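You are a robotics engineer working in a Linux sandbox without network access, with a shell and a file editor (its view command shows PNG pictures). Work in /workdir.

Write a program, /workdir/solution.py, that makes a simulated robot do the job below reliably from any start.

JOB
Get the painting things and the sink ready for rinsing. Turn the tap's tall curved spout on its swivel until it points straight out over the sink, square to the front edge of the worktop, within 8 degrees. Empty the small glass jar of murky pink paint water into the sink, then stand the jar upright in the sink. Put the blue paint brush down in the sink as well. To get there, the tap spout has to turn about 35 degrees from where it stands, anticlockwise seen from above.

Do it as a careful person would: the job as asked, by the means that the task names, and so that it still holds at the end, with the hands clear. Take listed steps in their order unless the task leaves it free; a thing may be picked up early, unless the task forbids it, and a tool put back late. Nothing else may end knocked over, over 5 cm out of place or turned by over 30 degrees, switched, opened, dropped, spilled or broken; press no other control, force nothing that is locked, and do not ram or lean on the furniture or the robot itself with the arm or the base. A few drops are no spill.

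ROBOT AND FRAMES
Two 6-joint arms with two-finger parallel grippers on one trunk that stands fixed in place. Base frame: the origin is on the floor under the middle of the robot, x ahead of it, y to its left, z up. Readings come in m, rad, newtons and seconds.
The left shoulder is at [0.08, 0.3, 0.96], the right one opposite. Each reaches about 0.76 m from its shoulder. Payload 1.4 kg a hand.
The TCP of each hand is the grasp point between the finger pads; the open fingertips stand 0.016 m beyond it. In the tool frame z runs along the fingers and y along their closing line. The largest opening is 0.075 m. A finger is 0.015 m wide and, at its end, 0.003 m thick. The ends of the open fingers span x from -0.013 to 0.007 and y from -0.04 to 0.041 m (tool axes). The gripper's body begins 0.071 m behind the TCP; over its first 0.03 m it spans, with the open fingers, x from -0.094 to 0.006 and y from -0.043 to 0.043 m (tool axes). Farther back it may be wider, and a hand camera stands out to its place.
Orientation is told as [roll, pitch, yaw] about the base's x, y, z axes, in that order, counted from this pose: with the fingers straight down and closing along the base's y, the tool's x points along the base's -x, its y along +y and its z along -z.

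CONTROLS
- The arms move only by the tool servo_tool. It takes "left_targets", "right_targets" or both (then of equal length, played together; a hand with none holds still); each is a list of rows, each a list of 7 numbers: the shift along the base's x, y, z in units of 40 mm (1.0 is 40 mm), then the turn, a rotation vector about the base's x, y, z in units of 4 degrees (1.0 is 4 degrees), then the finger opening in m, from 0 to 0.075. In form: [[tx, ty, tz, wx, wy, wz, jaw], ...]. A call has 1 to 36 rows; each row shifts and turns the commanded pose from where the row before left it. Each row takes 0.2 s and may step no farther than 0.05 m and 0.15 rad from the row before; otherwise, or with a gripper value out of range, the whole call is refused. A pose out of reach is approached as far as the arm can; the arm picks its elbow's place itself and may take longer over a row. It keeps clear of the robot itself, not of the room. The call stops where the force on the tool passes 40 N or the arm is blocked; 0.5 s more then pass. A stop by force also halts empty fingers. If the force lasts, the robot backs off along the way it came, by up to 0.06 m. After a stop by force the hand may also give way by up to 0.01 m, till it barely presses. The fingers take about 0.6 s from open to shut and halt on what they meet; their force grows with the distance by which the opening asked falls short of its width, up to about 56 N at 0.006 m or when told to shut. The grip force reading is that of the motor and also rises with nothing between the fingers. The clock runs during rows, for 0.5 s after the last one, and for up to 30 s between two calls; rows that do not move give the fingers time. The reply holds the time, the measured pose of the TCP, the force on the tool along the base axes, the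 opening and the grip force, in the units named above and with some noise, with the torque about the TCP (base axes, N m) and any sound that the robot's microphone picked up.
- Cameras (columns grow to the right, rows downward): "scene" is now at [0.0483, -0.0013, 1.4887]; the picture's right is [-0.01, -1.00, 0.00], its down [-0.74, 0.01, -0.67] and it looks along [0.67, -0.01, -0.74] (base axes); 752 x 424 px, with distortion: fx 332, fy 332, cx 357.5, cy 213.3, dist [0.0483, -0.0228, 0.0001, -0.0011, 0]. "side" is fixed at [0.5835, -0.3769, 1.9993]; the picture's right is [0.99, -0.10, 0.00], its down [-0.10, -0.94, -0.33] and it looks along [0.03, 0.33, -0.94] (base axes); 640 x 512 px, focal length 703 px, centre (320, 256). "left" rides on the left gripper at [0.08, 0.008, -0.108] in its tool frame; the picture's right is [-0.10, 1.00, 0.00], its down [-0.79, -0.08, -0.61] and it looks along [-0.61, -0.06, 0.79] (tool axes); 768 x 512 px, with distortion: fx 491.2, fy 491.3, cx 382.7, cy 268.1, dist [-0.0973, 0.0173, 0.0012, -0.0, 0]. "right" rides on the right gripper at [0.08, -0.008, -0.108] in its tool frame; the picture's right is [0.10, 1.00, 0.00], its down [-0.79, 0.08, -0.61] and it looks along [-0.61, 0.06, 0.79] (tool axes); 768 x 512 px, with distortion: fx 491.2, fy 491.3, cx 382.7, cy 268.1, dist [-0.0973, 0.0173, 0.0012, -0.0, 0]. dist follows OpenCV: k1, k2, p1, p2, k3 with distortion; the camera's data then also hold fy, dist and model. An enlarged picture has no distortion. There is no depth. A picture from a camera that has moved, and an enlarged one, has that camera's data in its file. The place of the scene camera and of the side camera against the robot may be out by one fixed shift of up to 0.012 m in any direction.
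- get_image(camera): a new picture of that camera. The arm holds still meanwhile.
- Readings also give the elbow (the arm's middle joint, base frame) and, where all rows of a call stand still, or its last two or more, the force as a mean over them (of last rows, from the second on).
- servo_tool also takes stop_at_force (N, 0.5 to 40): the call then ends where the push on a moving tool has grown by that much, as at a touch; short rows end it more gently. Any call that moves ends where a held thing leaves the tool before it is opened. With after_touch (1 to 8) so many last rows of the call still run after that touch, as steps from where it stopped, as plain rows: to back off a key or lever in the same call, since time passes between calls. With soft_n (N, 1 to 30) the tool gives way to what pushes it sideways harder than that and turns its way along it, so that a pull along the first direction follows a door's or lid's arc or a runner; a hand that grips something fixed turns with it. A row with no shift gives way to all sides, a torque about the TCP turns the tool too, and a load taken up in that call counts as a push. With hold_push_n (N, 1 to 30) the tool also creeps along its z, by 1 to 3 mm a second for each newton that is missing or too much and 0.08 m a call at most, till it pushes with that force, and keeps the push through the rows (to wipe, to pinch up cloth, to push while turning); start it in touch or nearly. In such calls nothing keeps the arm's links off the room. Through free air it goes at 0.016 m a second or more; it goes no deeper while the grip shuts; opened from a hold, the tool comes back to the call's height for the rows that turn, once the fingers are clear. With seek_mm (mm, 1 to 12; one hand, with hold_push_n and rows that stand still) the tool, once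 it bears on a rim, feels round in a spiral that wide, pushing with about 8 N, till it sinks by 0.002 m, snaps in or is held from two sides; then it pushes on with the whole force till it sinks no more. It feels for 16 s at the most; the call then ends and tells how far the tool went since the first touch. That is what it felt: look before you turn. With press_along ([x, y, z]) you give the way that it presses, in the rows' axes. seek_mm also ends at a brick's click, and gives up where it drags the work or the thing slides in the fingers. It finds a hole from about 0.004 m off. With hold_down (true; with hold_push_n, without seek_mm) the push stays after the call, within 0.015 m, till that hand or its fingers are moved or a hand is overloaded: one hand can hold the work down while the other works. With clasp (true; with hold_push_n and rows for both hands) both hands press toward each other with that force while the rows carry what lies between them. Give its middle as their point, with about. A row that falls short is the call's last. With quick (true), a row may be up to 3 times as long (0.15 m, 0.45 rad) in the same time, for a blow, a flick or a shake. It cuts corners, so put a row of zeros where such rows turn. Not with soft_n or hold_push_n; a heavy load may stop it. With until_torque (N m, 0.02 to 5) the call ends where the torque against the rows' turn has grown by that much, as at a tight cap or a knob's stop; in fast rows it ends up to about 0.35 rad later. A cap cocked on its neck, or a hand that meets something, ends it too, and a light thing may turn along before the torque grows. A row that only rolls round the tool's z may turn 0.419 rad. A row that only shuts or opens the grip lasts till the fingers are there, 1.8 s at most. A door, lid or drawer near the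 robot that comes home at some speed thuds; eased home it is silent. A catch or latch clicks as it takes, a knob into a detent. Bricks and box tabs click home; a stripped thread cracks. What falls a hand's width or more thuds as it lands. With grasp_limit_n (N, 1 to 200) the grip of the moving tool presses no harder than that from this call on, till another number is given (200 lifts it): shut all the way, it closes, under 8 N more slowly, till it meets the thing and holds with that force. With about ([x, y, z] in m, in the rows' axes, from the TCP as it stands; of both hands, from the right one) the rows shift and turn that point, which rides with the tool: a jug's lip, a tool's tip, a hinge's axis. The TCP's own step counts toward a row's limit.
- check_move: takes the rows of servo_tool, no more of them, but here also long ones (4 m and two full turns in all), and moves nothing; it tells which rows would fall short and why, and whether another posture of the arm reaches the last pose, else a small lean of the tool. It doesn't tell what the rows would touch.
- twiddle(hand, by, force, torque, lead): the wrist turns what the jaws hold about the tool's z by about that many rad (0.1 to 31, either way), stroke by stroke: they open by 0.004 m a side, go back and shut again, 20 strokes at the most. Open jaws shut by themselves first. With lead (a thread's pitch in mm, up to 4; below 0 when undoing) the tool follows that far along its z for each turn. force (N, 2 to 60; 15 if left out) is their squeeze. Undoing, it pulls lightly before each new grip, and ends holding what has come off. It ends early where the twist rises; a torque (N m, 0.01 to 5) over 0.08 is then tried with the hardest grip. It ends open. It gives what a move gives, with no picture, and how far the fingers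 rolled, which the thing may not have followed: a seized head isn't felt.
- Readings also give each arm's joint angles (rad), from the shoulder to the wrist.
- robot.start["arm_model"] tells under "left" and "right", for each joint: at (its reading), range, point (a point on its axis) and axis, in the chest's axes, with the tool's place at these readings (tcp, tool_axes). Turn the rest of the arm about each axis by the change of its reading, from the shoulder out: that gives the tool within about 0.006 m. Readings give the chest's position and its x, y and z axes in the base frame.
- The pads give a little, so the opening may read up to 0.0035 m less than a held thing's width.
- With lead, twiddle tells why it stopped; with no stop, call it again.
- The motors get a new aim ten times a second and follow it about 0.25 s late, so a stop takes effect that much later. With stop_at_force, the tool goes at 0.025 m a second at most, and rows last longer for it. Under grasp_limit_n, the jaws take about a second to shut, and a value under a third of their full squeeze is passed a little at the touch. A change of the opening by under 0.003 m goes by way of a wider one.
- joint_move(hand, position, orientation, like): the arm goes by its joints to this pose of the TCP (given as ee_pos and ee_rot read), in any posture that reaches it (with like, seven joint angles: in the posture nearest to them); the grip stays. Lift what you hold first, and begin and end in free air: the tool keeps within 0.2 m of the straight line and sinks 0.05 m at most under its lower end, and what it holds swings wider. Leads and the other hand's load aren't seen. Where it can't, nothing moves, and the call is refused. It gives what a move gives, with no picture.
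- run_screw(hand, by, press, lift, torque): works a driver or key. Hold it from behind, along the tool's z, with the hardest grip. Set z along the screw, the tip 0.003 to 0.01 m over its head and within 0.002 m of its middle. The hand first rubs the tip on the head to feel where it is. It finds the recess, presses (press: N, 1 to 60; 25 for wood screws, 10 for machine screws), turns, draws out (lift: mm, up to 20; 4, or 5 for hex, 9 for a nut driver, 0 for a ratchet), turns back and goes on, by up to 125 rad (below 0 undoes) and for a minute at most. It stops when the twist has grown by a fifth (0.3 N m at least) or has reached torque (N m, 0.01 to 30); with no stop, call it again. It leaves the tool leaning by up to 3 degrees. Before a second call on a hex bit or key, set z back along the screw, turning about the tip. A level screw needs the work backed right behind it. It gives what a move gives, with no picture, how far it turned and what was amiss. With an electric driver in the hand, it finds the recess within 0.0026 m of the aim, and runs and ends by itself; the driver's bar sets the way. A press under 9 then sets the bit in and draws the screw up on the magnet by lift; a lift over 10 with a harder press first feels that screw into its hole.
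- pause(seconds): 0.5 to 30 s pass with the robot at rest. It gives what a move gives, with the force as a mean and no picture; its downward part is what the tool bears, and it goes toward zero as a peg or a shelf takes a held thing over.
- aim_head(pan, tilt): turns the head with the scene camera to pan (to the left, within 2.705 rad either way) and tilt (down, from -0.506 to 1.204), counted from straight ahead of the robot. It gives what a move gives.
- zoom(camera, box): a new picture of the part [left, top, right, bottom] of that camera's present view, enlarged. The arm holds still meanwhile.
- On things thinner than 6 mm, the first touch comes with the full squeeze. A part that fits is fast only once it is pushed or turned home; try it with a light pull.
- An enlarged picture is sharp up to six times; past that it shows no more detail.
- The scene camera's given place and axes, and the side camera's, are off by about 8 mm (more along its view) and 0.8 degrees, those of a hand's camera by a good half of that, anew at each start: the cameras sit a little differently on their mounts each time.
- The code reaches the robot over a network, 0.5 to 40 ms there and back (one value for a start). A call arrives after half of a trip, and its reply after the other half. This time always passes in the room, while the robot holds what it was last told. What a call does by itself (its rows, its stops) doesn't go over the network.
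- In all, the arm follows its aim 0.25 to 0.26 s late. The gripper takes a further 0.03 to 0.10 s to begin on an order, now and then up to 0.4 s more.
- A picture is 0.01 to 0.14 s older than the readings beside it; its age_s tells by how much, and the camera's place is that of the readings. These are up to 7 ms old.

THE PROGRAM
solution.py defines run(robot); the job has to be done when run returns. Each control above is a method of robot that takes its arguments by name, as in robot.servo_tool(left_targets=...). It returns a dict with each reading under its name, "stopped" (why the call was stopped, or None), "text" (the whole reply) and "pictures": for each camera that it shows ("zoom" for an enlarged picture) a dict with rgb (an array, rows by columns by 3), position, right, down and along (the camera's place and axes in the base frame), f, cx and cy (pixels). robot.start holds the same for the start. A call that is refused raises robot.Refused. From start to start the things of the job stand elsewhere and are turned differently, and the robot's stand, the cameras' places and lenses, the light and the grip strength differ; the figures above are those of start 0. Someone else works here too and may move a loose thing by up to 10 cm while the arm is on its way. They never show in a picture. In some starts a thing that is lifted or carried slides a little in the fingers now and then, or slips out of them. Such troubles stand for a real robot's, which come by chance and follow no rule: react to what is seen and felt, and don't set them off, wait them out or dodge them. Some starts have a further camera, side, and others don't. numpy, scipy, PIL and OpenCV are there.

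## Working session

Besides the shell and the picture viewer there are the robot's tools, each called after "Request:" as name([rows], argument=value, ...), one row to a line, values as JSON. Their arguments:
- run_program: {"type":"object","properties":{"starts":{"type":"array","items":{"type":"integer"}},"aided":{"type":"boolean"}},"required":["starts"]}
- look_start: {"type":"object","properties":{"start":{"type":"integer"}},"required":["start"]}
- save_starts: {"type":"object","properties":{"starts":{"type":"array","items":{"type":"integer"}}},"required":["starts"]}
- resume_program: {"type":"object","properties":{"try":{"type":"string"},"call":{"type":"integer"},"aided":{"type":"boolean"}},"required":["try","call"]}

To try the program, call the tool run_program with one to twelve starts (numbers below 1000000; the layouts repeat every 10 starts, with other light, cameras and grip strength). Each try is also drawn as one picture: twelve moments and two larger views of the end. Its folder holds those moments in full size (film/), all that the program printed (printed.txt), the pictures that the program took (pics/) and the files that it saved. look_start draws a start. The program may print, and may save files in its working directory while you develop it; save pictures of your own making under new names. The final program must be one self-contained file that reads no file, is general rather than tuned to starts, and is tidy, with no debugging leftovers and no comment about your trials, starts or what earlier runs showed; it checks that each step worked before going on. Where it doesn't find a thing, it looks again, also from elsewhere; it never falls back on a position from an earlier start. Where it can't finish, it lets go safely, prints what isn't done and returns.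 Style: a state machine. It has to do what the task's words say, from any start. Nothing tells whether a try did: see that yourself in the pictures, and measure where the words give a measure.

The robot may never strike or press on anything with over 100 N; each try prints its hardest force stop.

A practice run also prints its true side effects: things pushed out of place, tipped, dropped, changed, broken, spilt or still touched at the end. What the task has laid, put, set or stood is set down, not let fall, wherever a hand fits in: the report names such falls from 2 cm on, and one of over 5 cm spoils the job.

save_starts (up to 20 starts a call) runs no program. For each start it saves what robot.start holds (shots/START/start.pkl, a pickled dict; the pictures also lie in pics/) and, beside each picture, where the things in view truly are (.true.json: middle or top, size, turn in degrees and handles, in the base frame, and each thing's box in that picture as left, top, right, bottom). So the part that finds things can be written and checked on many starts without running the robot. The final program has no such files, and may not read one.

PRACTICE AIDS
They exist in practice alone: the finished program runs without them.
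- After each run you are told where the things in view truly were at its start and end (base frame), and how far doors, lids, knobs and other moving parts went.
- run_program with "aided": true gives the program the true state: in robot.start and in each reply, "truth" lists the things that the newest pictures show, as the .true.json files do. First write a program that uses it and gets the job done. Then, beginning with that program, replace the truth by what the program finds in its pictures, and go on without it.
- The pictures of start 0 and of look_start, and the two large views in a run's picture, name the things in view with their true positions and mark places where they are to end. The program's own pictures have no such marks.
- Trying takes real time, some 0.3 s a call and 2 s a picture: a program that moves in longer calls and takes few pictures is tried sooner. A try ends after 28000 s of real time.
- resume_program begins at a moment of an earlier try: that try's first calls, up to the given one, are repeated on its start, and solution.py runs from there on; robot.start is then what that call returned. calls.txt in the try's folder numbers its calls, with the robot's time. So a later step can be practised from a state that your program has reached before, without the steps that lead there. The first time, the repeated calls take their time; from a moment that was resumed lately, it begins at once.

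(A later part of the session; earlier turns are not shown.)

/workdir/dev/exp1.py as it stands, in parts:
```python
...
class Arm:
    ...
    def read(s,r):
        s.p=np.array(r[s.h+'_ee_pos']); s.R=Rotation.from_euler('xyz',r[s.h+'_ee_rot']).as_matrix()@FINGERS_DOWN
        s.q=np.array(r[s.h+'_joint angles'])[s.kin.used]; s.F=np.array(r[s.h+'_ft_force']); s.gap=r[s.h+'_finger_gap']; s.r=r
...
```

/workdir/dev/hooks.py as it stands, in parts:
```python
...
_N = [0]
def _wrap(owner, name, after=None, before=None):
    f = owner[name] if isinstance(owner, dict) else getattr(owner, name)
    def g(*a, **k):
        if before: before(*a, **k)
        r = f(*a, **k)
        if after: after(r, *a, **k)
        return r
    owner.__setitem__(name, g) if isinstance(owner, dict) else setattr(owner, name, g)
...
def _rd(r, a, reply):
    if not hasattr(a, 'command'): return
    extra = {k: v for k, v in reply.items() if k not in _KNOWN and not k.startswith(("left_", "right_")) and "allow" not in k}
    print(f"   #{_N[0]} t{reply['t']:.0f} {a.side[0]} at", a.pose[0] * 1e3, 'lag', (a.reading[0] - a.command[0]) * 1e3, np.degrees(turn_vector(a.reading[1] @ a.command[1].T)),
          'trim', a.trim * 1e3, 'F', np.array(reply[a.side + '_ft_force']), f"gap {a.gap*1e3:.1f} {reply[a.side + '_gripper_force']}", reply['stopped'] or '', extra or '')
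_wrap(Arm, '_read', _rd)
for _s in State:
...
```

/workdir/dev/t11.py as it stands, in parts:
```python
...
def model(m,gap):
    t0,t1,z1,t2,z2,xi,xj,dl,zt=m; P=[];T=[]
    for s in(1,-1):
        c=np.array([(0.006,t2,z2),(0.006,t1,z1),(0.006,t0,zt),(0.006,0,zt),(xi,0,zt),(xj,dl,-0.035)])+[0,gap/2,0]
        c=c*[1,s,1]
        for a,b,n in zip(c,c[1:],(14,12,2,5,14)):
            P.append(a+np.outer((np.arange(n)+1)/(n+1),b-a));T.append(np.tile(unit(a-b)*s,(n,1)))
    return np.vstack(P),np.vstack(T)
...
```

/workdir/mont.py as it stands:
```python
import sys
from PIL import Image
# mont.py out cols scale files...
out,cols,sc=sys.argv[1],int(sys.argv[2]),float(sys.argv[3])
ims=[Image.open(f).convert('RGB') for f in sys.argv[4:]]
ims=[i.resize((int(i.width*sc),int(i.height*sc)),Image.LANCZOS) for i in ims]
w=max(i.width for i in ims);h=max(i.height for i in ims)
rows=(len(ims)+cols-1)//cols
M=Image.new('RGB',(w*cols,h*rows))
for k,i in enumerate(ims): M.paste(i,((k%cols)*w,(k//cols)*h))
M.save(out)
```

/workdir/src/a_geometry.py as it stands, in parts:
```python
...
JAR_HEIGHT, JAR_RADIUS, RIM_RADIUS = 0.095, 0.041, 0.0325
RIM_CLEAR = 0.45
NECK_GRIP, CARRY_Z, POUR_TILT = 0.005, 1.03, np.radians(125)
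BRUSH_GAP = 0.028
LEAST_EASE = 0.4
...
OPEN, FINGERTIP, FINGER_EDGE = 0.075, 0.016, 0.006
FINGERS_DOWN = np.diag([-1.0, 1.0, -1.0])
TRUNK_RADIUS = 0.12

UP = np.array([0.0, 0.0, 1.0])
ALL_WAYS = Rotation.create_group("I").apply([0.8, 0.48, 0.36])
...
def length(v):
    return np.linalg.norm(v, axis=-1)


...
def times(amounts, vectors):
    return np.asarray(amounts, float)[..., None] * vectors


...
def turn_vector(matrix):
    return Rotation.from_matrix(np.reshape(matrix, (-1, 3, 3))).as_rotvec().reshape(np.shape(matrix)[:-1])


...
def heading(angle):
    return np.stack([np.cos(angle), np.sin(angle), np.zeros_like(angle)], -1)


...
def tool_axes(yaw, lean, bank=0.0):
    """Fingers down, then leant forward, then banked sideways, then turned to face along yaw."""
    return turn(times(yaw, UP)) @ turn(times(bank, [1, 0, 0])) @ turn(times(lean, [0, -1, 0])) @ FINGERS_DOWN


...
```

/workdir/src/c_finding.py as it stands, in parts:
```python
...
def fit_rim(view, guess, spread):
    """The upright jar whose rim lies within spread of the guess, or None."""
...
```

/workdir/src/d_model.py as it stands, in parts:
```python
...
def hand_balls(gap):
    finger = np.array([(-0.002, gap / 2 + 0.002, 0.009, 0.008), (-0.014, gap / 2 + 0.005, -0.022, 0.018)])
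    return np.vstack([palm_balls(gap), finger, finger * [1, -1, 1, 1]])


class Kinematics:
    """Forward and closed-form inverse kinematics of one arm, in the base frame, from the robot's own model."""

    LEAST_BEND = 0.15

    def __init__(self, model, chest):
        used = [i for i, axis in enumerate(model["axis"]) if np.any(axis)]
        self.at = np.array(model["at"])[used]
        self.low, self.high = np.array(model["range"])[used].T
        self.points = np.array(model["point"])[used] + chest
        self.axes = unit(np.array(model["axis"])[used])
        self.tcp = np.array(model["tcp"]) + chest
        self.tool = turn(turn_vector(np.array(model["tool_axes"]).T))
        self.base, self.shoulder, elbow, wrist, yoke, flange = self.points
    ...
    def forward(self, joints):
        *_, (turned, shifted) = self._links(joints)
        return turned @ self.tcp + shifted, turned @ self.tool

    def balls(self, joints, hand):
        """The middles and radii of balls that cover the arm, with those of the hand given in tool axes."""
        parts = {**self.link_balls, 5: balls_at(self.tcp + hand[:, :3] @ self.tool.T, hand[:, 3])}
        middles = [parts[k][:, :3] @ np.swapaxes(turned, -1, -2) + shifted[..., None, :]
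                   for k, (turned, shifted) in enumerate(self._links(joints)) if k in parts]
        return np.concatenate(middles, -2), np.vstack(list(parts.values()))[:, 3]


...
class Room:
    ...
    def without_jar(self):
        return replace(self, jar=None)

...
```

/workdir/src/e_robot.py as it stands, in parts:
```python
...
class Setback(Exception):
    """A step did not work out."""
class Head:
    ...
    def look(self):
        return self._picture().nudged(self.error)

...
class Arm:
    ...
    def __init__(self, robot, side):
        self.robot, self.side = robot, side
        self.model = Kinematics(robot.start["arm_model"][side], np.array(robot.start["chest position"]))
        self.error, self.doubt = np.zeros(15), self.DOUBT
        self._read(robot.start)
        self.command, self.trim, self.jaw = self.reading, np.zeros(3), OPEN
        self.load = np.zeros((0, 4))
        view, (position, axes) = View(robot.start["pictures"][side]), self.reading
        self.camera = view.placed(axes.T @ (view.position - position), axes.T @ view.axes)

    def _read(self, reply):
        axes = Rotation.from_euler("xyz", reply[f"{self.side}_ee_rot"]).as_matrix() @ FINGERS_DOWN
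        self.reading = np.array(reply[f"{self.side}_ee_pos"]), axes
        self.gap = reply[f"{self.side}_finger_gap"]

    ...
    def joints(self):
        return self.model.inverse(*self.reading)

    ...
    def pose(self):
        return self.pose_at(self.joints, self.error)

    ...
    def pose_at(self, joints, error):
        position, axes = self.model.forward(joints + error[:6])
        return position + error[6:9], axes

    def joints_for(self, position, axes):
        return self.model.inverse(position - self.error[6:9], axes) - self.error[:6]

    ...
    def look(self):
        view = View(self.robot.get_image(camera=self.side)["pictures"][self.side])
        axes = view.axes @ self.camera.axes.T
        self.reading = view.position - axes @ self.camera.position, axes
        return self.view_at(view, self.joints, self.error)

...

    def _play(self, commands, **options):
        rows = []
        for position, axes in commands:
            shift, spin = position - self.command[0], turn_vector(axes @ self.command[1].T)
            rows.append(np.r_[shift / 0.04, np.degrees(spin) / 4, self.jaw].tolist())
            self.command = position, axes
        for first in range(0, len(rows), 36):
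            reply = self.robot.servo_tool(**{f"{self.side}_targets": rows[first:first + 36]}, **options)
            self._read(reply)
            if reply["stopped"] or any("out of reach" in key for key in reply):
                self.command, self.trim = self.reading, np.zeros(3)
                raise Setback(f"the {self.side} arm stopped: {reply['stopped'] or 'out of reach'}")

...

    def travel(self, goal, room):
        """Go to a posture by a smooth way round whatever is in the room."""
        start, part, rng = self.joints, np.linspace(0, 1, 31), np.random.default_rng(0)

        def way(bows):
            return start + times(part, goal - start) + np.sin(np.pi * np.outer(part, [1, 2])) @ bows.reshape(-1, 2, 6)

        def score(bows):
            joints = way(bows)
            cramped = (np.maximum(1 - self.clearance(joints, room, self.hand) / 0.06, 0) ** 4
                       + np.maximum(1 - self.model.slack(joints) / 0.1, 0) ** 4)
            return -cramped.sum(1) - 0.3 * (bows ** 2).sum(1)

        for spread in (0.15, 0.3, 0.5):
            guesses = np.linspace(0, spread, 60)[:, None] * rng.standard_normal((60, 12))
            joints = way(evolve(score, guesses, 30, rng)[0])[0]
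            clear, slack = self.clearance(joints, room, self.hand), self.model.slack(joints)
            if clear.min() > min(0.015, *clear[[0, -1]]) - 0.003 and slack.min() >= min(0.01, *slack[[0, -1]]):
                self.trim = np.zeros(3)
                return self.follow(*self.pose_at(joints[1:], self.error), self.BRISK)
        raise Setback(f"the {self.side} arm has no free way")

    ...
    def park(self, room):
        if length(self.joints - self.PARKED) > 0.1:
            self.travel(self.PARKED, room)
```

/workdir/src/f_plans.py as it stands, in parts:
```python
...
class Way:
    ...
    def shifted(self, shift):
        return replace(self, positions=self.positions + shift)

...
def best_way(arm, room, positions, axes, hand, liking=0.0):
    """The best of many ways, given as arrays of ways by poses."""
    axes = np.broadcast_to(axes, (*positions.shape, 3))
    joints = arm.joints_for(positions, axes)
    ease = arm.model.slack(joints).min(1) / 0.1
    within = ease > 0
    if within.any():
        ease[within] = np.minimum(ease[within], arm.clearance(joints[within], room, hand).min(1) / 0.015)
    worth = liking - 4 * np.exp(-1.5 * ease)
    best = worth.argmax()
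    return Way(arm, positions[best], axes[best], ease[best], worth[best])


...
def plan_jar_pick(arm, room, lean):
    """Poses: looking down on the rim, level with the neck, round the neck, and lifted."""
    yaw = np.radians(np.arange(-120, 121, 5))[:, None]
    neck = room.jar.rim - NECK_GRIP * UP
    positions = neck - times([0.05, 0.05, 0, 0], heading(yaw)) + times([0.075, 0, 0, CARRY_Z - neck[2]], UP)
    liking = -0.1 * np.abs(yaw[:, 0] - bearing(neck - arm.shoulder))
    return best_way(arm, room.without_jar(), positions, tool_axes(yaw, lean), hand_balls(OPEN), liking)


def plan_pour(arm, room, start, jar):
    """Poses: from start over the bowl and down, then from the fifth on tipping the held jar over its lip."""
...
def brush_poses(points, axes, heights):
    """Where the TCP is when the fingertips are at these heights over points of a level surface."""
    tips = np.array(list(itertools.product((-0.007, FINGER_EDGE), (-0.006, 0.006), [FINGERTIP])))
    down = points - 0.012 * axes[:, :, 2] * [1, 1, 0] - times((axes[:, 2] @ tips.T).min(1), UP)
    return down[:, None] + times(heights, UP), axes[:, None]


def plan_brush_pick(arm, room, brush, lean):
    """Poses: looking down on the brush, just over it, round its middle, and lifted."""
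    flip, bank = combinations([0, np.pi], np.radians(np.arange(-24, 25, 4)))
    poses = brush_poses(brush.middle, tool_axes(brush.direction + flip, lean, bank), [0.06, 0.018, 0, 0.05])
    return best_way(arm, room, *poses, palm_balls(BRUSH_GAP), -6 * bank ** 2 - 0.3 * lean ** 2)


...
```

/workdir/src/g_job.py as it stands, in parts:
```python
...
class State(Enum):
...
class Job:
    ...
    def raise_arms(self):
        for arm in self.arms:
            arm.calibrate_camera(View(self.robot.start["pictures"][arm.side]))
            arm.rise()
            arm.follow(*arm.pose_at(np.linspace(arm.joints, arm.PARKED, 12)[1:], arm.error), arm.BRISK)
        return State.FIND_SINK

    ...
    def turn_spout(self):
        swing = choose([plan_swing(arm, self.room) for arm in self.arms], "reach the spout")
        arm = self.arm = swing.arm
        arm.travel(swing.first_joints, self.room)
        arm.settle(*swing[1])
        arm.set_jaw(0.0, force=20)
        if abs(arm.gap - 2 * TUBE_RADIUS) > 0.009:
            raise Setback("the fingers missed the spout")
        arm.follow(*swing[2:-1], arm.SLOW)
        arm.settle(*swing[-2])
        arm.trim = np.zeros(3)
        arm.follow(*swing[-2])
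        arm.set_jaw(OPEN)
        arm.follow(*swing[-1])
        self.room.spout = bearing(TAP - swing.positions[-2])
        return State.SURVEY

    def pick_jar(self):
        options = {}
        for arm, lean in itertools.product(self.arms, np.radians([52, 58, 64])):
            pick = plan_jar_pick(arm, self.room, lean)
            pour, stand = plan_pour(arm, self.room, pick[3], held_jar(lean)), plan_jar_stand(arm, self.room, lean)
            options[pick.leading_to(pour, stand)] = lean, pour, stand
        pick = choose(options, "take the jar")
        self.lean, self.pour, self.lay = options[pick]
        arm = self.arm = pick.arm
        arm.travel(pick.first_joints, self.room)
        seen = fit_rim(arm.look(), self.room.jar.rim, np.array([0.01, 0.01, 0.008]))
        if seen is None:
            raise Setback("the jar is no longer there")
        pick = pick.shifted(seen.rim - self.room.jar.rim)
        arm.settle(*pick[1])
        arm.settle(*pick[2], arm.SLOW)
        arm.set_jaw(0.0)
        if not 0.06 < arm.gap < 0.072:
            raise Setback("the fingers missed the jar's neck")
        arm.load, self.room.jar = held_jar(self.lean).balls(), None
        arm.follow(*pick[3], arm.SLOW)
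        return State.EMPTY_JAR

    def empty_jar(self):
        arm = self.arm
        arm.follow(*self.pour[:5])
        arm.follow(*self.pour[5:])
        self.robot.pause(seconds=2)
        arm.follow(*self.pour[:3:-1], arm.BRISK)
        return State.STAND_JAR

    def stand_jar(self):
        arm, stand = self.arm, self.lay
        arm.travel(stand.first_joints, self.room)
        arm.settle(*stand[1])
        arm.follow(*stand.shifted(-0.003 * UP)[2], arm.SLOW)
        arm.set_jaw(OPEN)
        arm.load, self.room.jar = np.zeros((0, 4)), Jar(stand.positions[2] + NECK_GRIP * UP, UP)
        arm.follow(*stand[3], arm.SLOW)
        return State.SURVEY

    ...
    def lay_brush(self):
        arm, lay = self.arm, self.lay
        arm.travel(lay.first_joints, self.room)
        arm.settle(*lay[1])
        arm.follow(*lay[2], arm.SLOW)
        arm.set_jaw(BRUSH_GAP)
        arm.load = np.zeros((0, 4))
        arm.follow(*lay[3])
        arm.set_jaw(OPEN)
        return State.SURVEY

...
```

View /workdir/runs/006_start0/film.png

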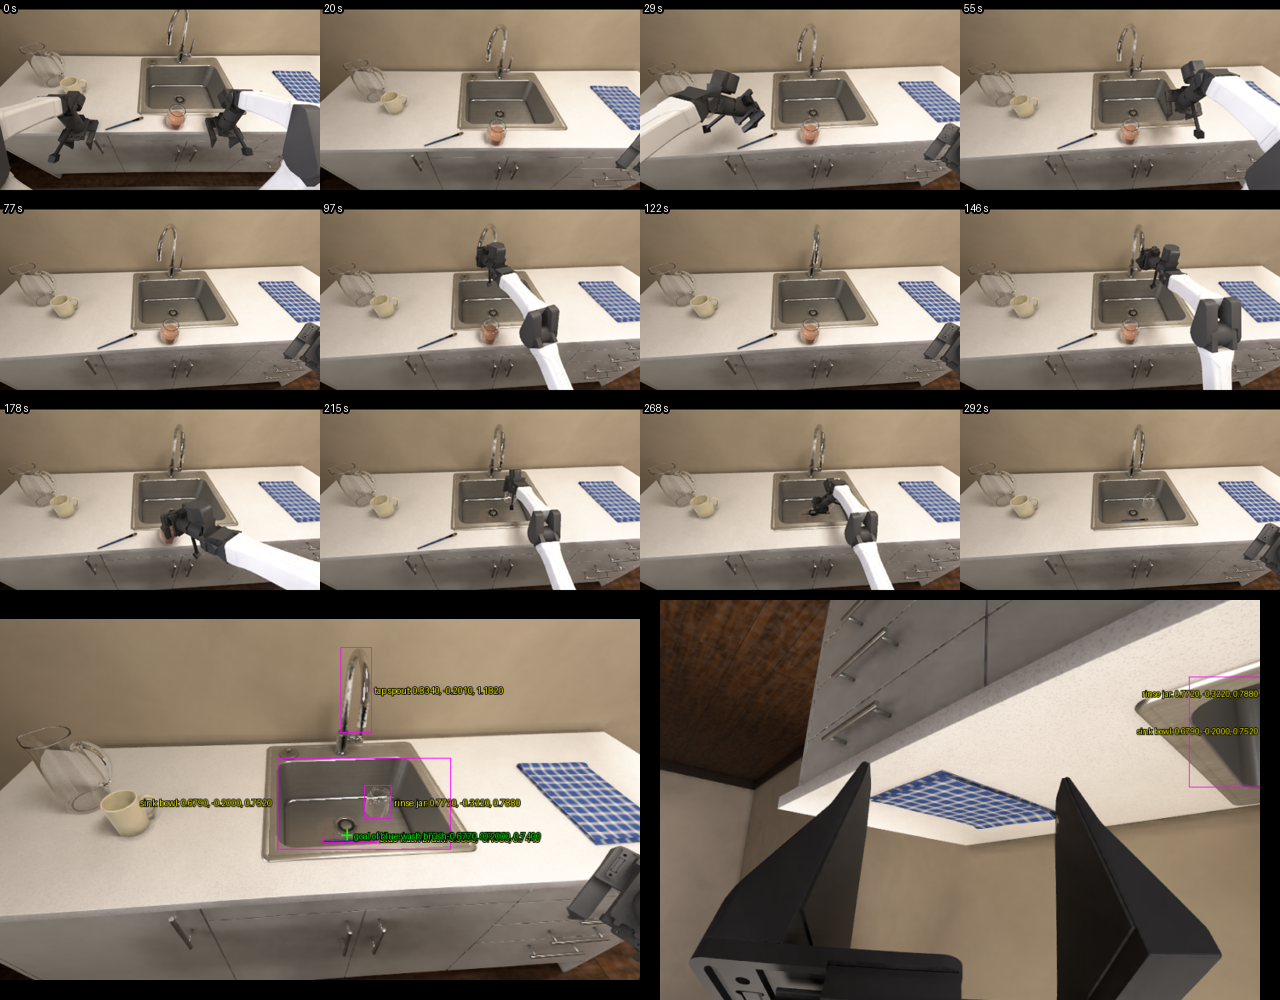

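```bash
cd /workdir; P=runs/006_start0/pics; python mont.py v/a.png 3 0.68 $P/096_right.png $P/108_zoom.png $P/109_right.png $P/118_right.png $P/132_zoom.png $P/135_right.png $P/147_right.png $P/165_zoom.png $P/031_right.png; sed -n 100,116p runs/006_start0/calls.txt | cut -c1-150
```

```text
100 222.7 s servo_tool
101 224.4 s servo_tool
102 228.0 s servo_tool
103 235.8 s servo_tool
104 235.8 s get_image
105 235.8 s zoom
106 235.9 s zoom
107 244.9 s servo_tool
108 245.6 s servo_tool
109 245.7 s get_image
110 248.0 s servo_tool
111 249.8 s servo_tool
112 251.2 s servo_tool
113 252.5 s servo_tool
114 253.8 s servo_tool
115 255.1 s servo_tool
116 257.0 s servo_tool
```

View /workdir/v/a.png

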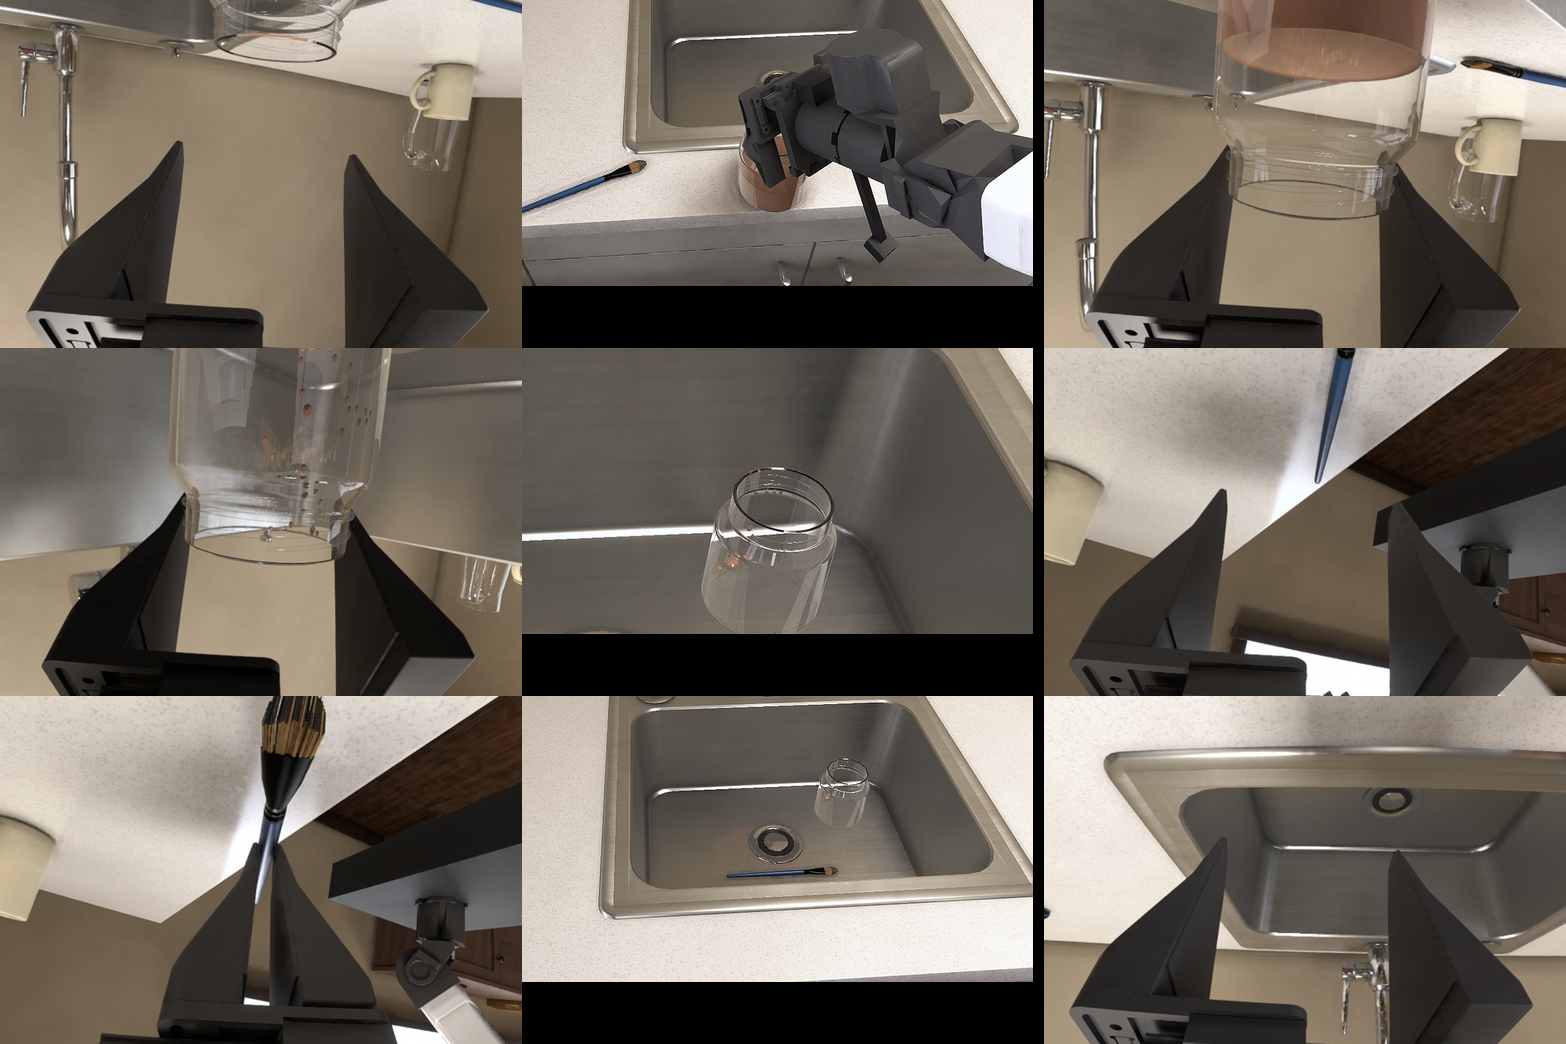

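```bash
cd /workdir; python - <<'E'
import re
f='src/e_robot.py'; s=open(f).read()
a=s.index("    def _play("); b=s.index("    def travel(")
s=s[:a]+'''    def _play(self, postures, **options):
        positions, axes = self.model.forward(np.vstack([self.command, postures]))
        spins = np.degrees(turn_vector(axes[1:] @ np.swapaxes(axes[:-1], 1, 2)))
        rows = np.column_stack([np.diff(positions, axis=0) / 0.04, spins / 4, [self.jaw] * len(spins)]).tolist()
        self.command = postures[-1]
        for first in range(0, len(rows), 36):
            reply = self.robot.servo_tool(**{f"{self.side}_targets": rows[first:first + 36]}, **options)
            self._read(reply)
            if reply["stopped"] or any("out of reach" in key for key in reply):
                self.command = self.goal = self.joints
                raise Setback(f"the {self.side} arm stopped: {reply['stopped'] or 'out of reach'}")

    def move(self, postures, pace, weight=None):
        """Move through postures, easing in and out, with pace as the step of a row.

        The joints are soft, so they are led by as much as the weight in the hand pulls them back.
        """
        postures = np.vstack([self.goal, postures])
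        positions, axes = self.model.forward(postures)
        legs = np.max([length(np.diff(positions, axis=0)), np.abs(np.diff(postures, axis=0)).max(1) / 3.5,
                       length(turn_vector(axes[1:] @ np.swapaxes(axes[:-1], 1, 2))) / 3.5], axis=0)
        marks = np.r_[0, np.cumsum(legs + 1e-9)]
        part = np.cumsum(np.convolve(np.ones(int(np.ceil(marks[-1] / pace))), [1, 1, 1, 0]))
        part = part / part[-1]
        steps = np.transpose([np.interp(part * marks[-1], marks, joint) for joint in postures.T])
        old_lead = self.command - self.goal - self.weight * self.model.sag(self.goal)
        weights = self.weight + part * (0 if weight is None else weight - self.weight)
        self.goal, self.weight = steps[-1], weights[-1]
        self._play(steps + times(weights, self.model.sag(steps)) + times(1 - part, old_lead))

    def follow(self, positions, axes, pace=GENTLE, weight=None):
        """Move in straight lines through one pose or several."""
        position, now = self.pose_at(self.goal, self.error)
        positions, axes = np.vstack([position, positions]), np.vstack([[now], np.reshape(axes, (-1, 3, 3))])
        marks, fine = np.arange(len(positions)), np.arange(1, 8 * len(positions) - 7) / 8
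        positions = np.transpose([np.interp(fine, marks, axis) for axis in positions.T])
        self.move(self.joints_for(positions, Slerp(marks, Rotation.from_matrix(axes))(fine).as_matrix()), pace, weight)

    def settle(self, within=0.0015, most=0.05):
        """Lead the joints against their friction, by most rad at the most, till the hand is at its goal."""
        start = self.command
        for _ in range(4):
            if length(self.pose[0] - self.pose_at(self.goal, self.error)[0]) < within:
                break
            command = np.clip(self.command + self.goal - self.joints, start - most, start + most)
            self._play(self.command + times([0.3, 0.6, 0.85, 1, 1], command - self.command))

    def set_jaw(self, opening, force=200):
        self.jaw = opening
        self._play([self.command] * 5, grasp_limit_n=force)

'''+s[b:]
s=s.replace("""        self.command, self.trim, self.jaw = self.reading, np.zeros(3), OPEN
        self.load = np.zeros((0, 4))
""","""        self.command = self.goal = self.joints
        self.jaw, self.weight, self.load = OPEN, 0.0, np.zeros((0, 4))
""")
s=s.replace("""                self.trim = np.zeros(3)
                return self.follow(*self.pose_at(joints[1:], self.error), self.BRISK)""","""                return self.move(joints[1:], self.BRISK)""")
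s=s.replace("start, part, rng = self.joints,","start, part, rng = self.goal,")
s=s.replace("if length(self.joints - self.PARKED) > 0.1:","if not np.allclose(self.goal, self.PARKED):")
open(f,'w').write(s)

f='src/d_model.py'; s=open(f).read()
s=s.replace("""    LEAST_BEND = 0.15
""","""    LEAST_BEND = 0.15
    STIFFNESS = np.array([80, 80, 80, 10, 10, 10])
""")
s=s.replace('''    def balls(self, joints, hand):''','''    def sag(self, joints):
        """How far each joint gives way for each newton that hangs on the TCP."""
        heights = self.forward(joints[..., None, :] + 1e-4 * np.eye(7, 6))[0][..., 2]
        return (heights[..., :6] - heights[..., 6:]) / 1e-4 / self.STIFFNESS

    def balls(self, joints, hand):''')
open(f,'w').write(s)

f='src/f_plans.py'; s=open(f).read()
s=s.replace("times([0.05, 0.05, 0, 0], heading(yaw)) + times([0.075, 0, 0,","times([0.05, 0.05, 0, 0], heading(yaw)) + times([0.055, 0, 0,")
s=s.replace("""    return best_way(arm, room.without_jar(), positions, tool_axes(yaw, lean), hand_balls(OPEN), liking)


def plan_pour""","""    axes = tool_axes(yaw, [np.pi / 4, lean, lean, lean])
    return best_way(arm, room.without_jar(), positions, axes, hand_balls(OPEN), liking)


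def plan_pour""")
s=s.replace("""    poses = brush_poses(brush.middle, tool_axes(brush.direction + flip, lean, bank), [0.06, 0.018, 0, 0.05])
    return best_way(arm, room, *poses, palm_balls""","""    positions, axes = brush_poses(brush.middle, tool_axes(brush.direction + flip, lean, bank), [0, 0.02, 0, 0.04])
    positions[:, 0] = brush.middle - axes[:, 0] @ IN_VIEW
    return best_way(arm, room, positions, axes, palm_balls""")
s=s.replace("""    worth = liking - 4 * np.exp(-1.5 * ease)""","""    worth = liking - 4 * np.exp(-1.5 * ease) - 0.3 * np.abs(np.diff(joints, axis=1)).max((1, 2)) ** 2""")
open(f,'w').write(s)

f='src/a_geometry.py'; s=open(f).read()
s=s.replace("TRUNK_RADIUS = 0.12\n","TRUNK_RADIUS = 0.12\nIN_VIEW = np.array([-0.042, 0.0, 0.122])\n").replace("RIM_CLEAR = 0.45\n","RIM_CLEAR = 0.45\nFULL_WEIGHT, EMPTY_WEIGHT = 3.4, 1.7\n")
open(f,'w').write(s)

f='src/g_job.py'; s=open(f).read()
s=s.replace("arm.follow(*arm.pose_at(np.linspace(arm.joints, arm.PARKED, 12)[1:], arm.error), arm.BRISK)","arm.move(np.linspace(arm.goal, arm.PARKED, 12), arm.BRISK)")
s=s.replace("""        arm.settle(*swing[1])
""","""        arm.follow(*swing[1])
        arm.settle(0.003)
""")
s=s.replace("""        arm.settle(*swing[-2])
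        arm.trim = np.zeros(3)
        arm.follow(*swing[-2])
""","""        arm.settle(0.003, most=0.2)
        arm.move(arm.joints, arm.SLOW)
""")
s=s.replace("""        arm.settle(*pick[1])
        arm.settle(*pick[2], arm.SLOW)
""","""        arm.follow(*pick[1])
        arm.settle()
        fit_rim(arm.look(), seen.rim, np.array([0.01, 0.01, 0.005]))
        arm.follow(*pick[2], arm.SLOW)
        arm.settle()
        fit_rim(arm.look(), seen.rim, np.array([0.01, 0.01, 0.005]))
""")
s=s.replace("""        arm.follow(*pick[3], arm.SLOW)
        return State.EMPTY_JAR""","""        arm.follow(*pick[3], arm.SLOW, FULL_WEIGHT)
        arm.settle(0.006)
        return State.EMPTY_JAR""")
s=s.replace("""        arm.follow(*self.pour[:5])
        arm.follow(*self.pour[5:])
""","""        arm.follow(*self.pour[:5])
        arm.follow(*self.pour[5:8])
        arm.follow(*self.pour[8:], weight=EMPTY_WEIGHT)
""")
s=s.replace("""        arm.settle(*stand[1])
        arm.follow(*stand.shifted(-0.003 * UP)[2], arm.SLOW)
""","""        arm.follow(*stand[1:3], arm.SLOW)
        arm.follow(*stand[2], weight=0.0)
""")
s=s.replace("""        arm.settle(*pick[1])
        arm.follow(*pick.shifted(-0.001 * UP)[2], arm.SLOW)
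""","""        arm.follow(*pick[1])
        arm.follow(*pick[2], arm.SLOW)
        arm.settle(most=0.025)
""")
s=s.replace("""        arm.settle(*lay[1])
        arm.follow(*lay[2], arm.SLOW)
""","""        arm.follow(*lay[1])
        arm.follow(*lay[2], arm.SLOW)
        arm.settle(0.003, most=0.025)
""")
open(f,'w').write(s)

f='dev/hooks.py'; s=open(f).read()
a=s.index('    print(f"   #{_N[0]} t{'); b=s.index("_wrap(Arm, '_read'")
s=s[:a]+'''    print(f"   #{_N[0]} t{reply['t']:.0f} {a.side[0]} at", a.pose[0] * 1e3, 'miss', (a.pose[0] - a.pose_at(a.goal, a.error)[0]) * 1e3, 'qlag', ((a.command - a.joints - a.weight * a.model.sag(a.goal)) * 1e3).astype(int), ''.join('-0+'[int(d) + 1] for d in a._dir),
          'F', np.array(reply[a.side + '_ft_force']).round().astype(int), f"gap {a.gap*1e3:.1f} {reply[a.side + '_gripper_force']}", reply['stopped'] or '', extra or '')
def _pl(a, postures, **k):
    a._dir = getattr(a, '_dir', np.zeros(6))
    for d in np.diff(np.vstack([a.command, postures]), axis=0): a._dir = np.where(np.abs(d) > 3e-4, np.sign(d), a._dir)
_wrap(Arm, '_play', before=_pl)
'''+s[b:]
open(f,'w').write(s)
E
cat > show.sh <<'E'
#!/bin/bash
# show.sh run [from-regex] [to-regex]
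sed 's/  */ /g; s/array//g; s/, dtype=float32//; s/\[ /[/g' /workdir/runs/$1*/printed.txt | sed -n "/${2:-RAISE}/,/${3:-ZZZ}/p" | grep -v "cal 94"
E
chmod +x show.sh; bash build.sh hooks hooks_pics
```

```text
1249 solution.py
```

Request:
run_program(starts=[1,2,3])

```text
start 1: the program ran to its end; ended at 246 s after 126 calls; force stops 0; side effects: none; picture: runs/007_start1/film.png
truly, at the start (base frame, m): tap spout middle [0.798, -0.255, 1.182], turned to -35.0 degrees (shut 0.0, open 60.0); rinse jar middle [0.352, -0.273, 0.958], turned -169.0 degrees; sink bowl middle [0.629, -0.3, 0.752], turned -90.0 degrees; sink bowl inside top [0.627, -0.3, 0.74], turned -90.0 degrees; blue wash brush middle [0.451, -0.015, 0.914], turned -3.0 degrees; mug middle [0.55, 0.288, 0.957], turned -60.0 degrees; tap lever middle [0.862, -0.36, 0.982], turned to 0.0 degrees (shut 0.0, open 40.0); plug middle [0.856, -0.11, 0.926], turned -90.0 degrees; water jug middle [0.65, 0.438, 1.015], turned -90.0 degrees
truly, at the end (base frame, m): tap spout middle [0.784, -0.299, 1.182], turned to -0.9 degrees (shut 0.0, open 60.0); rinse jar middle [0.355, -0.273, 0.958], turned -161.0 degrees; sink bowl middle [0.629, -0.3, 0.752], turned -90.0 degrees; sink bowl inside top [0.627, -0.3, 0.74], turned -90.0 degrees; blue wash brush middle [0.451, -0.015, 0.914], turned -3.0 degrees; mug middle [0.55, 0.288, 0.957], turned -60.0 degrees
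truly, parts that move: tap spout turns from 0 (shut) to 60 (open) degrees: -35 at the start, -35 to -0.9 on the way, -0.9 at the end; tap lever turns from 0 (shut) to 40 (open) degrees: 0 at the start, 0 to 0 on the way, 0 at the end
VER
   #107 t214 r at [-328.5   22.7 1055.8] miss [-2.4  0.5  0.7] qlag [-4  6  1 -9 -1  0] +++-++ F [ 0 -2  1] gap 74.8 0.0  
== SURVEY
   #108 t218 r at [-451.9 -139.  1096.7] miss [ 0.5 -1.6  2.3] qlag [ 2 -2  6  3  1 11] --++-+ F [1 0 2] gap 74.8 0.1  
   #110 spout -1.0
   #111 rim (array([-276.3,   26.5, 1005. ]), array([2.6, 1.6, 0. ]), array([100.], dtype=float32))
   #111 brush (array([-176.1,  285.7,  910. ]), -3)
== PICK_JAR
   choose take the jar right 1.8 0.02 lean 45 bank 0
   #112 t224 r at [-327.7   20.9 1058.5] miss [-1.5 -1.3  3.4] qlag [  9   1  14 -15   8  10] +++-++ F [ 0 -4  0] gap 74.8 0.1  
   #113 rim (array([-274.3,   28.7, 1003.6]), array([ 2. ,  2.2, -1.4]), array([45.4], dtype=float32))
   #114 t227 r at [-325.6   23.8 1001.1] miss [-1.6 -0.6  2.4] qlag [  4   0  13 -19   6   5] +-+-++ F [ 0 -1  1] gap 74.8 0.0  
   #115 t228 r at [-324.3   24.6  998. ] miss [-0.3  0.2 -0.7] qlag [  2   4   8 -16   3   2] +-+-++ F [ 1 -1  1] gap 74.8 0.0  
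   #116 rim (array([-264.8,   29.8, 1006.2]), array([9.4, 1. , 2.5]), array([66.8], dtype=float32))
   #117 t233 r at [-277.8   27.6  996.5] miss [-3.6 -1.1 -2.2] qlag [  0  12  -8 -10  -5   0] -+---- F [-4  0 -2] gap 74.8 0.1  
   #118 t234 r at [-273.7   28.9  998.3] miss [ 0.5  0.1 -0.4] qlag [  1   5  -4 -13  -1   0] -+---- F [ 0  1 -1] gap 74.8 0.0  
   #119 rim (array([-263.5,   28.2, 1005.8]), array([10.8, -0.6,  2.1]), array([76.1], dtype=float32))
   #120 t236 r at [-272.9   28.9 1001.6] miss [1.4 0.1 2.9] qlag [ -2  10   0 -10  -8   0] -+---- F [0 1 0] gap 66.7 57.0  
   #121 t239 r at [-267.    29.4 1045.4] miss [ 7.2  0.7 16.7] qlag [-1 16  7 47 -2  0] ---++- F [ 0 -1  0] gap 0.1 44.2 stopped in row 10 (right hand): the held thing left the tool; the commanded pose is now the measured one {'stopped in row 10 (right hand)': 'the held thing left the tool; the commanded pose is now the measured one'}
PICK_JAR: the right arm stopped: stopped in row 10 (right hand): the held thing left the tool; the commanded pose is now the measured one
== RECOVER
   #122 t241 r at [-267.    29.3 1045.4] miss [-0.  -0.1  0. ] qlag [-1 11 19 66 -2 -1] ---++- F [-1  0  0] gap 75.0 0.2  
== SURVEY
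   #123 t246 r at [-445.8 -146.  1103. ] miss [ 6.7 -8.6  8.6] qlag [ 0  2  4 53  0  4] ---+-+ F [ 3  1 -1] gap 75.0 0.0  
   #125 spout -1.0
   #126 rim (array([-273.4,   25.8, 1005. ]), array([2.7, 1.9, 0. ]), array([100.], dtype=float32))
   #126 brush (array([-176.1,  285.7,  910. ]), -3)
== GIVE_UP
gave up

start 2: the program ran to its end; ended at 270 s after 117 calls; force stops 0; side effects: none; picture: runs/007_start2/film.png
truly, at the start (base frame, m): tap spout middle [0.848, -0.055, 1.182], turned to -35.0 degrees (shut 0.0, open 60.0); rinse jar middle [0.41, -0.279, 0.958], turned -82.0 degrees; sink bowl middle [0.679, -0.1, 0.752], turned -90.0 degrees; sink bowl inside top [0.677, -0.1, 0.74], turned -90.0 degrees; blue wash brush middle [0.413, -0.124, 0.914], turned -79.0 degrees; mug middle [0.6, 0.261, 0.957], turned -60.0 degrees; water jug middle [0.7, 0.411, 1.015], turned -90.0 degrees
truly, at the end (base frame, m): tap spout middle [0.834, -0.097, 1.182], turned to -2.3 degrees (shut 0.0, open 60.0); rinse jar middle [0.728, -0.216, 0.788], turned -100.0 degrees; sink bowl middle [0.679, -0.1, 0.752], turned -90.0 degrees; sink bowl inside top [0.677, -0.1, 0.74], turned -90.0 degrees; blue wash brush middle [0.618, -0.131, 0.744], turned -91.0 degrees
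truly, parts that move: tap spout turns from 0 (shut) to 60 (open) degrees: -35 at the start, -35 to -2.3 on the way, -2.3 at the end; tap lever turns from 0 (shut) to 40 (open) degrees: 0 at the start, 0 to 0 on the way, 0 at the end; right sink cupboard door turns from 0 (shut) to 94 (open) degrees: 0 at the start, 0 to 0 on the way, 0 at the end; left sink cupboard door turns from 0 (shut) to 94 (open) degrees: 0 at the start, 0 to 0 on the way, 0 at the end
 8   4] +-++++ F [ 5  1 -1] gap 75.1 0.1  
== SURVEY
   #92 t228 r at [-500.6 -345.9 1096.7] miss [ 1.9 -2.6 -0.5] qlag [  0   2 -10  20   0   4] --++-- F [1 1 1] gap 75.1 0.0  
   #94 spout -2.0
   #95 rim (array([  49.8, -117.3,  835. ]), array([-2.7,  3.5,  0. ]), array([91.], dtype=float32))
   #95 brush (array([-265.2,  -21.9,  910. ]), -79)
== PICK_BRUSH
   choose take the brush right 2.04 -0.55 lean 14 bank 8
   #96 t234 r at [-286.8  -14.8 1036.1] miss [-1.  -4.9 -0.7] qlag [  8   9 -11  -1  -7   7] ++---+ F [1 0 1] gap 75.1 0.1  
   #97 brush None
   #98 t236 r at [-286.7  -14.  1036. ] miss [-0.9 -4.1 -0.8] qlag [  6  10 -13   3  -7   6] ++---+ F [ 0  0 -1] gap 28.3 0.2  
   #99 t239 r at [-265.6  -26.1  950.4] miss [ 0.8 -1.4  2.6] qlag [ 0 12 -5  6 -8 -3] -++--- F [0 0 2] gap 28.3 0.0  
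   #100 t241 r at [-265.9  -26.4  931.2] miss [ 0.4 -1.7  3.4] qlag [ 1 14 -5  3 -8 -1] -++--- F [-1  1  2] gap 28.3 0.1  
   #101 t242 r at [-265.8  -25.3  928.9] miss [ 0.5 -0.6  1.1] qlag [  2  20  -8   8 -10   2] ++-+-- F [-3  0  2] gap 28.3 0.1  
   #102 t244 r at [-267.9  -25.4  927.8] miss [-1.6 -0.7 -0. ] qlag [ 2 15 -5 -3 -6  2] ++-+-- F [-3 -1  1] gap 7.0 58.3  
   #103 t247 r at [-268.2  -26.3  959.3] miss [-1.8 -1.7 -8.5] qlag [  3 -13 -12   3   0   4] +--++- F [-1  1 -2] gap 7.0 58.1  
== LAY_BRUSH
   #106 t252 r at [-68.1 -34.4 830.8] miss [-1.1 -4.   2.9] qlag [  3  38 -64  36  -9   7] ++-+-+ F [-8 -1  0] gap 7.0 57.9  
   #107 t254 r at [-65.3 -33.5 782.5] miss [ 1.7 -3.   6.6] qlag [  3  21 -17   8  -7   6] +++--+ F [0 0 1] gap 7.0 58.1  
   #108 t255 r at [-66.5 -33.9 763.9] miss [ 0.5 -3.4  6. ] qlag [  3  26 -28  11  -9   6] +++--+ F [-3 -1  1] gap 7.0 57.8  
   #109 t257 r at [-66.  -31.4 757.5] miss [ 1.  -0.9 -0.4] qlag [  5  18 -13   6  -8   6] ++-+-+ F [-6 -2  4] gap 7.0 58.1  
   #110 t259 r at [-59.  -31.3 760. ] miss [ 8.1 -0.9  2. ] qlag [ 8 17 -9 31 -6  5] ++-+-+ F [6 0 2] gap 28.1 0.0  
   #111 t261 r at [-70.2 -33.3 805.2] miss [ -3.1  -2.9 -12.7] qlag [  4  -9 -29  20   0   0] ---++- F [ 7  2 -2] gap 28.3 0.0  
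   #112 t262 r at [-68.7 -32.6 811.7] miss [-1.6 -2.2 -6.3] qlag [ 3 -6 -9  4  0  0] ---++- F [ 4  0 -2] gap 74.6 0.1  
== SURVEY
   #113 t270 r at [-502.7 -347.  1096.5] miss [-0.3 -3.8 -0.6] qlag [24 -2 -5 13 17 18] --+++- F [1 1 0] gap 74.6 0.0  
   #115 spout -2.0
   #116 rim (array([  50.4, -116.6,  835. ]), array([0.6, 0.7, 0. ]), array([92.5], dtype=float32))
   #116 brush None
   #117 brush None
== GIVE_UP
gave up

start 3: the program ran to its end; ended at 323 s after 142 calls; force stops 0; side effects: none; picture: runs/007_start3/film.png
truly, at the start (base frame, m): tap spout middle [0.848, -0.255, 1.182], turned to -35.0 degrees (shut 0.0, open 60.0); rinse jar middle [0.41, -0.103, 0.958], turned 41.0 degrees; sink bowl middle [0.679, -0.3, 0.752], turned -90.0 degrees; sink bowl inside top [0.677, -0.3, 0.74], turned -90.0 degrees; blue wash brush middle [0.551, 0.075, 0.914], turned 57.0 degrees; mug middle [0.6, 0.404, 0.957], turned -60.0 degrees; cupboard door middle [0.411, 0.428, 0.515], turned to 0.0 degrees (shut 0.0, open 94.0)
truly, at the end (base frame, m): tap spout middle [0.834, -0.3, 1.182], turned to -0.1 degrees (shut 0.0, open 60.0); rinse jar middle [0.752, -0.418, 0.788], turned 2.0 degrees; sink bowl middle [0.679, -0.3, 0.752], turned -90.0 degrees; sink bowl inside top [0.677, -0.3, 0.74], turned -90.0 degrees; blue wash brush middle [0.618, -0.357, 0.744], turned 90.0 degrees
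truly, parts that move: tap spout turns from 0 (shut) to 60 (open) degrees: -35 at the start, -35 to -0.1 on the way, -0.1 at the end; cupboard door turns from 0 (shut) to 94 (open) degrees: 0 at the start, 0 to 0 on the way, 0 at the end; tap lever turns from 0 (shut) to 40 (open) degrees: 0 at the start, 0 to 0 on the way, 0 at the end; right sink cupboard door turns from 0 (shut) to 94 (open) degrees: 0 at the start, 0 to 0 on the way, 0 at the end
 take the brush right 2.72 -0.34 lean 24 bank -4
   #119 t279 r at [-268.2  194.5 1005.2] miss [ 1.3 -3.2  1.1] qlag [ 6  2  0 -1 -4  1] ++---- F [-3 -2 -2] gap 75.2 0.0  
   #120 brush (array([-267. ,  295.2,  910. ]), -90)
   #121 t281 r at [-268.6  196.4 1004.7] miss [ 0.9 -1.3  0.6] qlag [ 2 -5 10 -9 -3  1] ++---- F [-4 -2 -1] gap 28.0 0.0  
   #122 t284 r at [-266.1  279.2  950.7] miss [-1.4 -1.7  3.3] qlag [  3   4   5 -15   6   5] ++--++ F [-5 -4 -2] gap 28.0 0.0  
   #123 t286 r at [-263.2  281.   934.1] miss [1.5 0.2 6.7] qlag [  3   1  23 -20   5   5] +++-++ F [-1  0  1] gap 28.0 0.0  
   #124 t287 r at [-264.   280.7  929.4] miss [ 0.6 -0.1  2. ] qlag [  6   8  17 -14  12  10] +++-++ F [3 2 4] gap 28.0 0.1  
   #125 t289 r at [-264.1  280.8  929.3] miss [ 0.5 -0.1  1.9] qlag [  7  15  13 -10  13  11] ++-+++ F [-1 -3  2] gap 28.0 0.0  
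   #126 t290 r at [-264.1  280.8  929.2] miss [ 0.5 -0.1  1.8] qlag [ 7 21  9 -4 10 10] ++-+++ F [-1 -2  4] gap 28.0 0.4  
   #127 t292 r at [-264.1  281.   929.1] miss [0.5 0.1 1.7] qlag [ 6 23 13 -7  5  9] ++-+-+ F [-2 -4  3] gap 27.6 0.0  
   #128 t294 r at [-264.6  281.1  928.5] miss [-0.   0.2  1.1] qlag [ 6 21 14 -8  6  8] ++-+-+ F [-4 -3  3] gap 7.0 53.6  
   #129 t297 r at [-264.1  280.4  963.4] miss [ 0.6 -0.4 -4. ] qlag [ 0 -9  0  0 -3  0] ---+-- F [-2 -1 -2] gap 7.0 53.6  
== LAY_BRUSH
   #132 t305 r at [-63.9 -48.1 833.9] miss [3. 3. 6.] qlag [-3  5 11 -1  7  9] -+++++ F [-5  0  2] gap 6.9 53.5  
   #133 t307 r at [-62.9 -48.3 784.7] miss [4.  2.8 8.8] qlag [ -2   7  18 -10   8   6] -++-++ F [-1  1  1] gap 6.9 53.6  
   #134 t309 r at [-62.6 -48.8 766. ] miss [4.3 2.3 8.1] qlag [-1  6 17 -8  8  7] -++-++ F [-2  0  1] gap 6.9 54.2  
   #135 t310 r at [-64.8 -50.3 759. ] miss [2.1 0.8 1.1] qlag [-3  3 26 -9  7  3] -++-++ F [6 1 2] gap 6.9 53.8  
   #136 t312 r at [-57.2 -50.7 761. ] miss [9.7 0.4 3.1] qlag [-3  6 23 23  8  0] -++-++ F [4 1 1] gap 27.9 0.0  
   #137 t314 r at [-67.9 -49.8 806.9] miss [ -1.    1.3 -11. ] qlag [ -2 -32  23  -9   0   2] +--+-- F [ 0  1 -2] gap 28.0 0.1  
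   #138 t316 r at [-67.8 -50.4 807.6] miss [ -0.9   0.7 -10.3] qlag [ -1 -29  19  -6   0   3] +--+-- F [ 4  0 -1] gap 75.0 0.1  
== SURVEY
   #139 t323 r at [-500.7 -149.1 1103.4] miss [ 3.4 -1.7  2.1] qlag [-16 -10   8   7 -12  -9] --++-- F [2 1 2] gap 75.0 0.2  
   #141 spout 0.0
   #142 rim (array([  73.3, -118.3,  835. ]), array([0., 0., 0.]), array([91.7], dtype=float32))
   #142 brush (array([-58.5, -64.1, 740. ]), 90)
```

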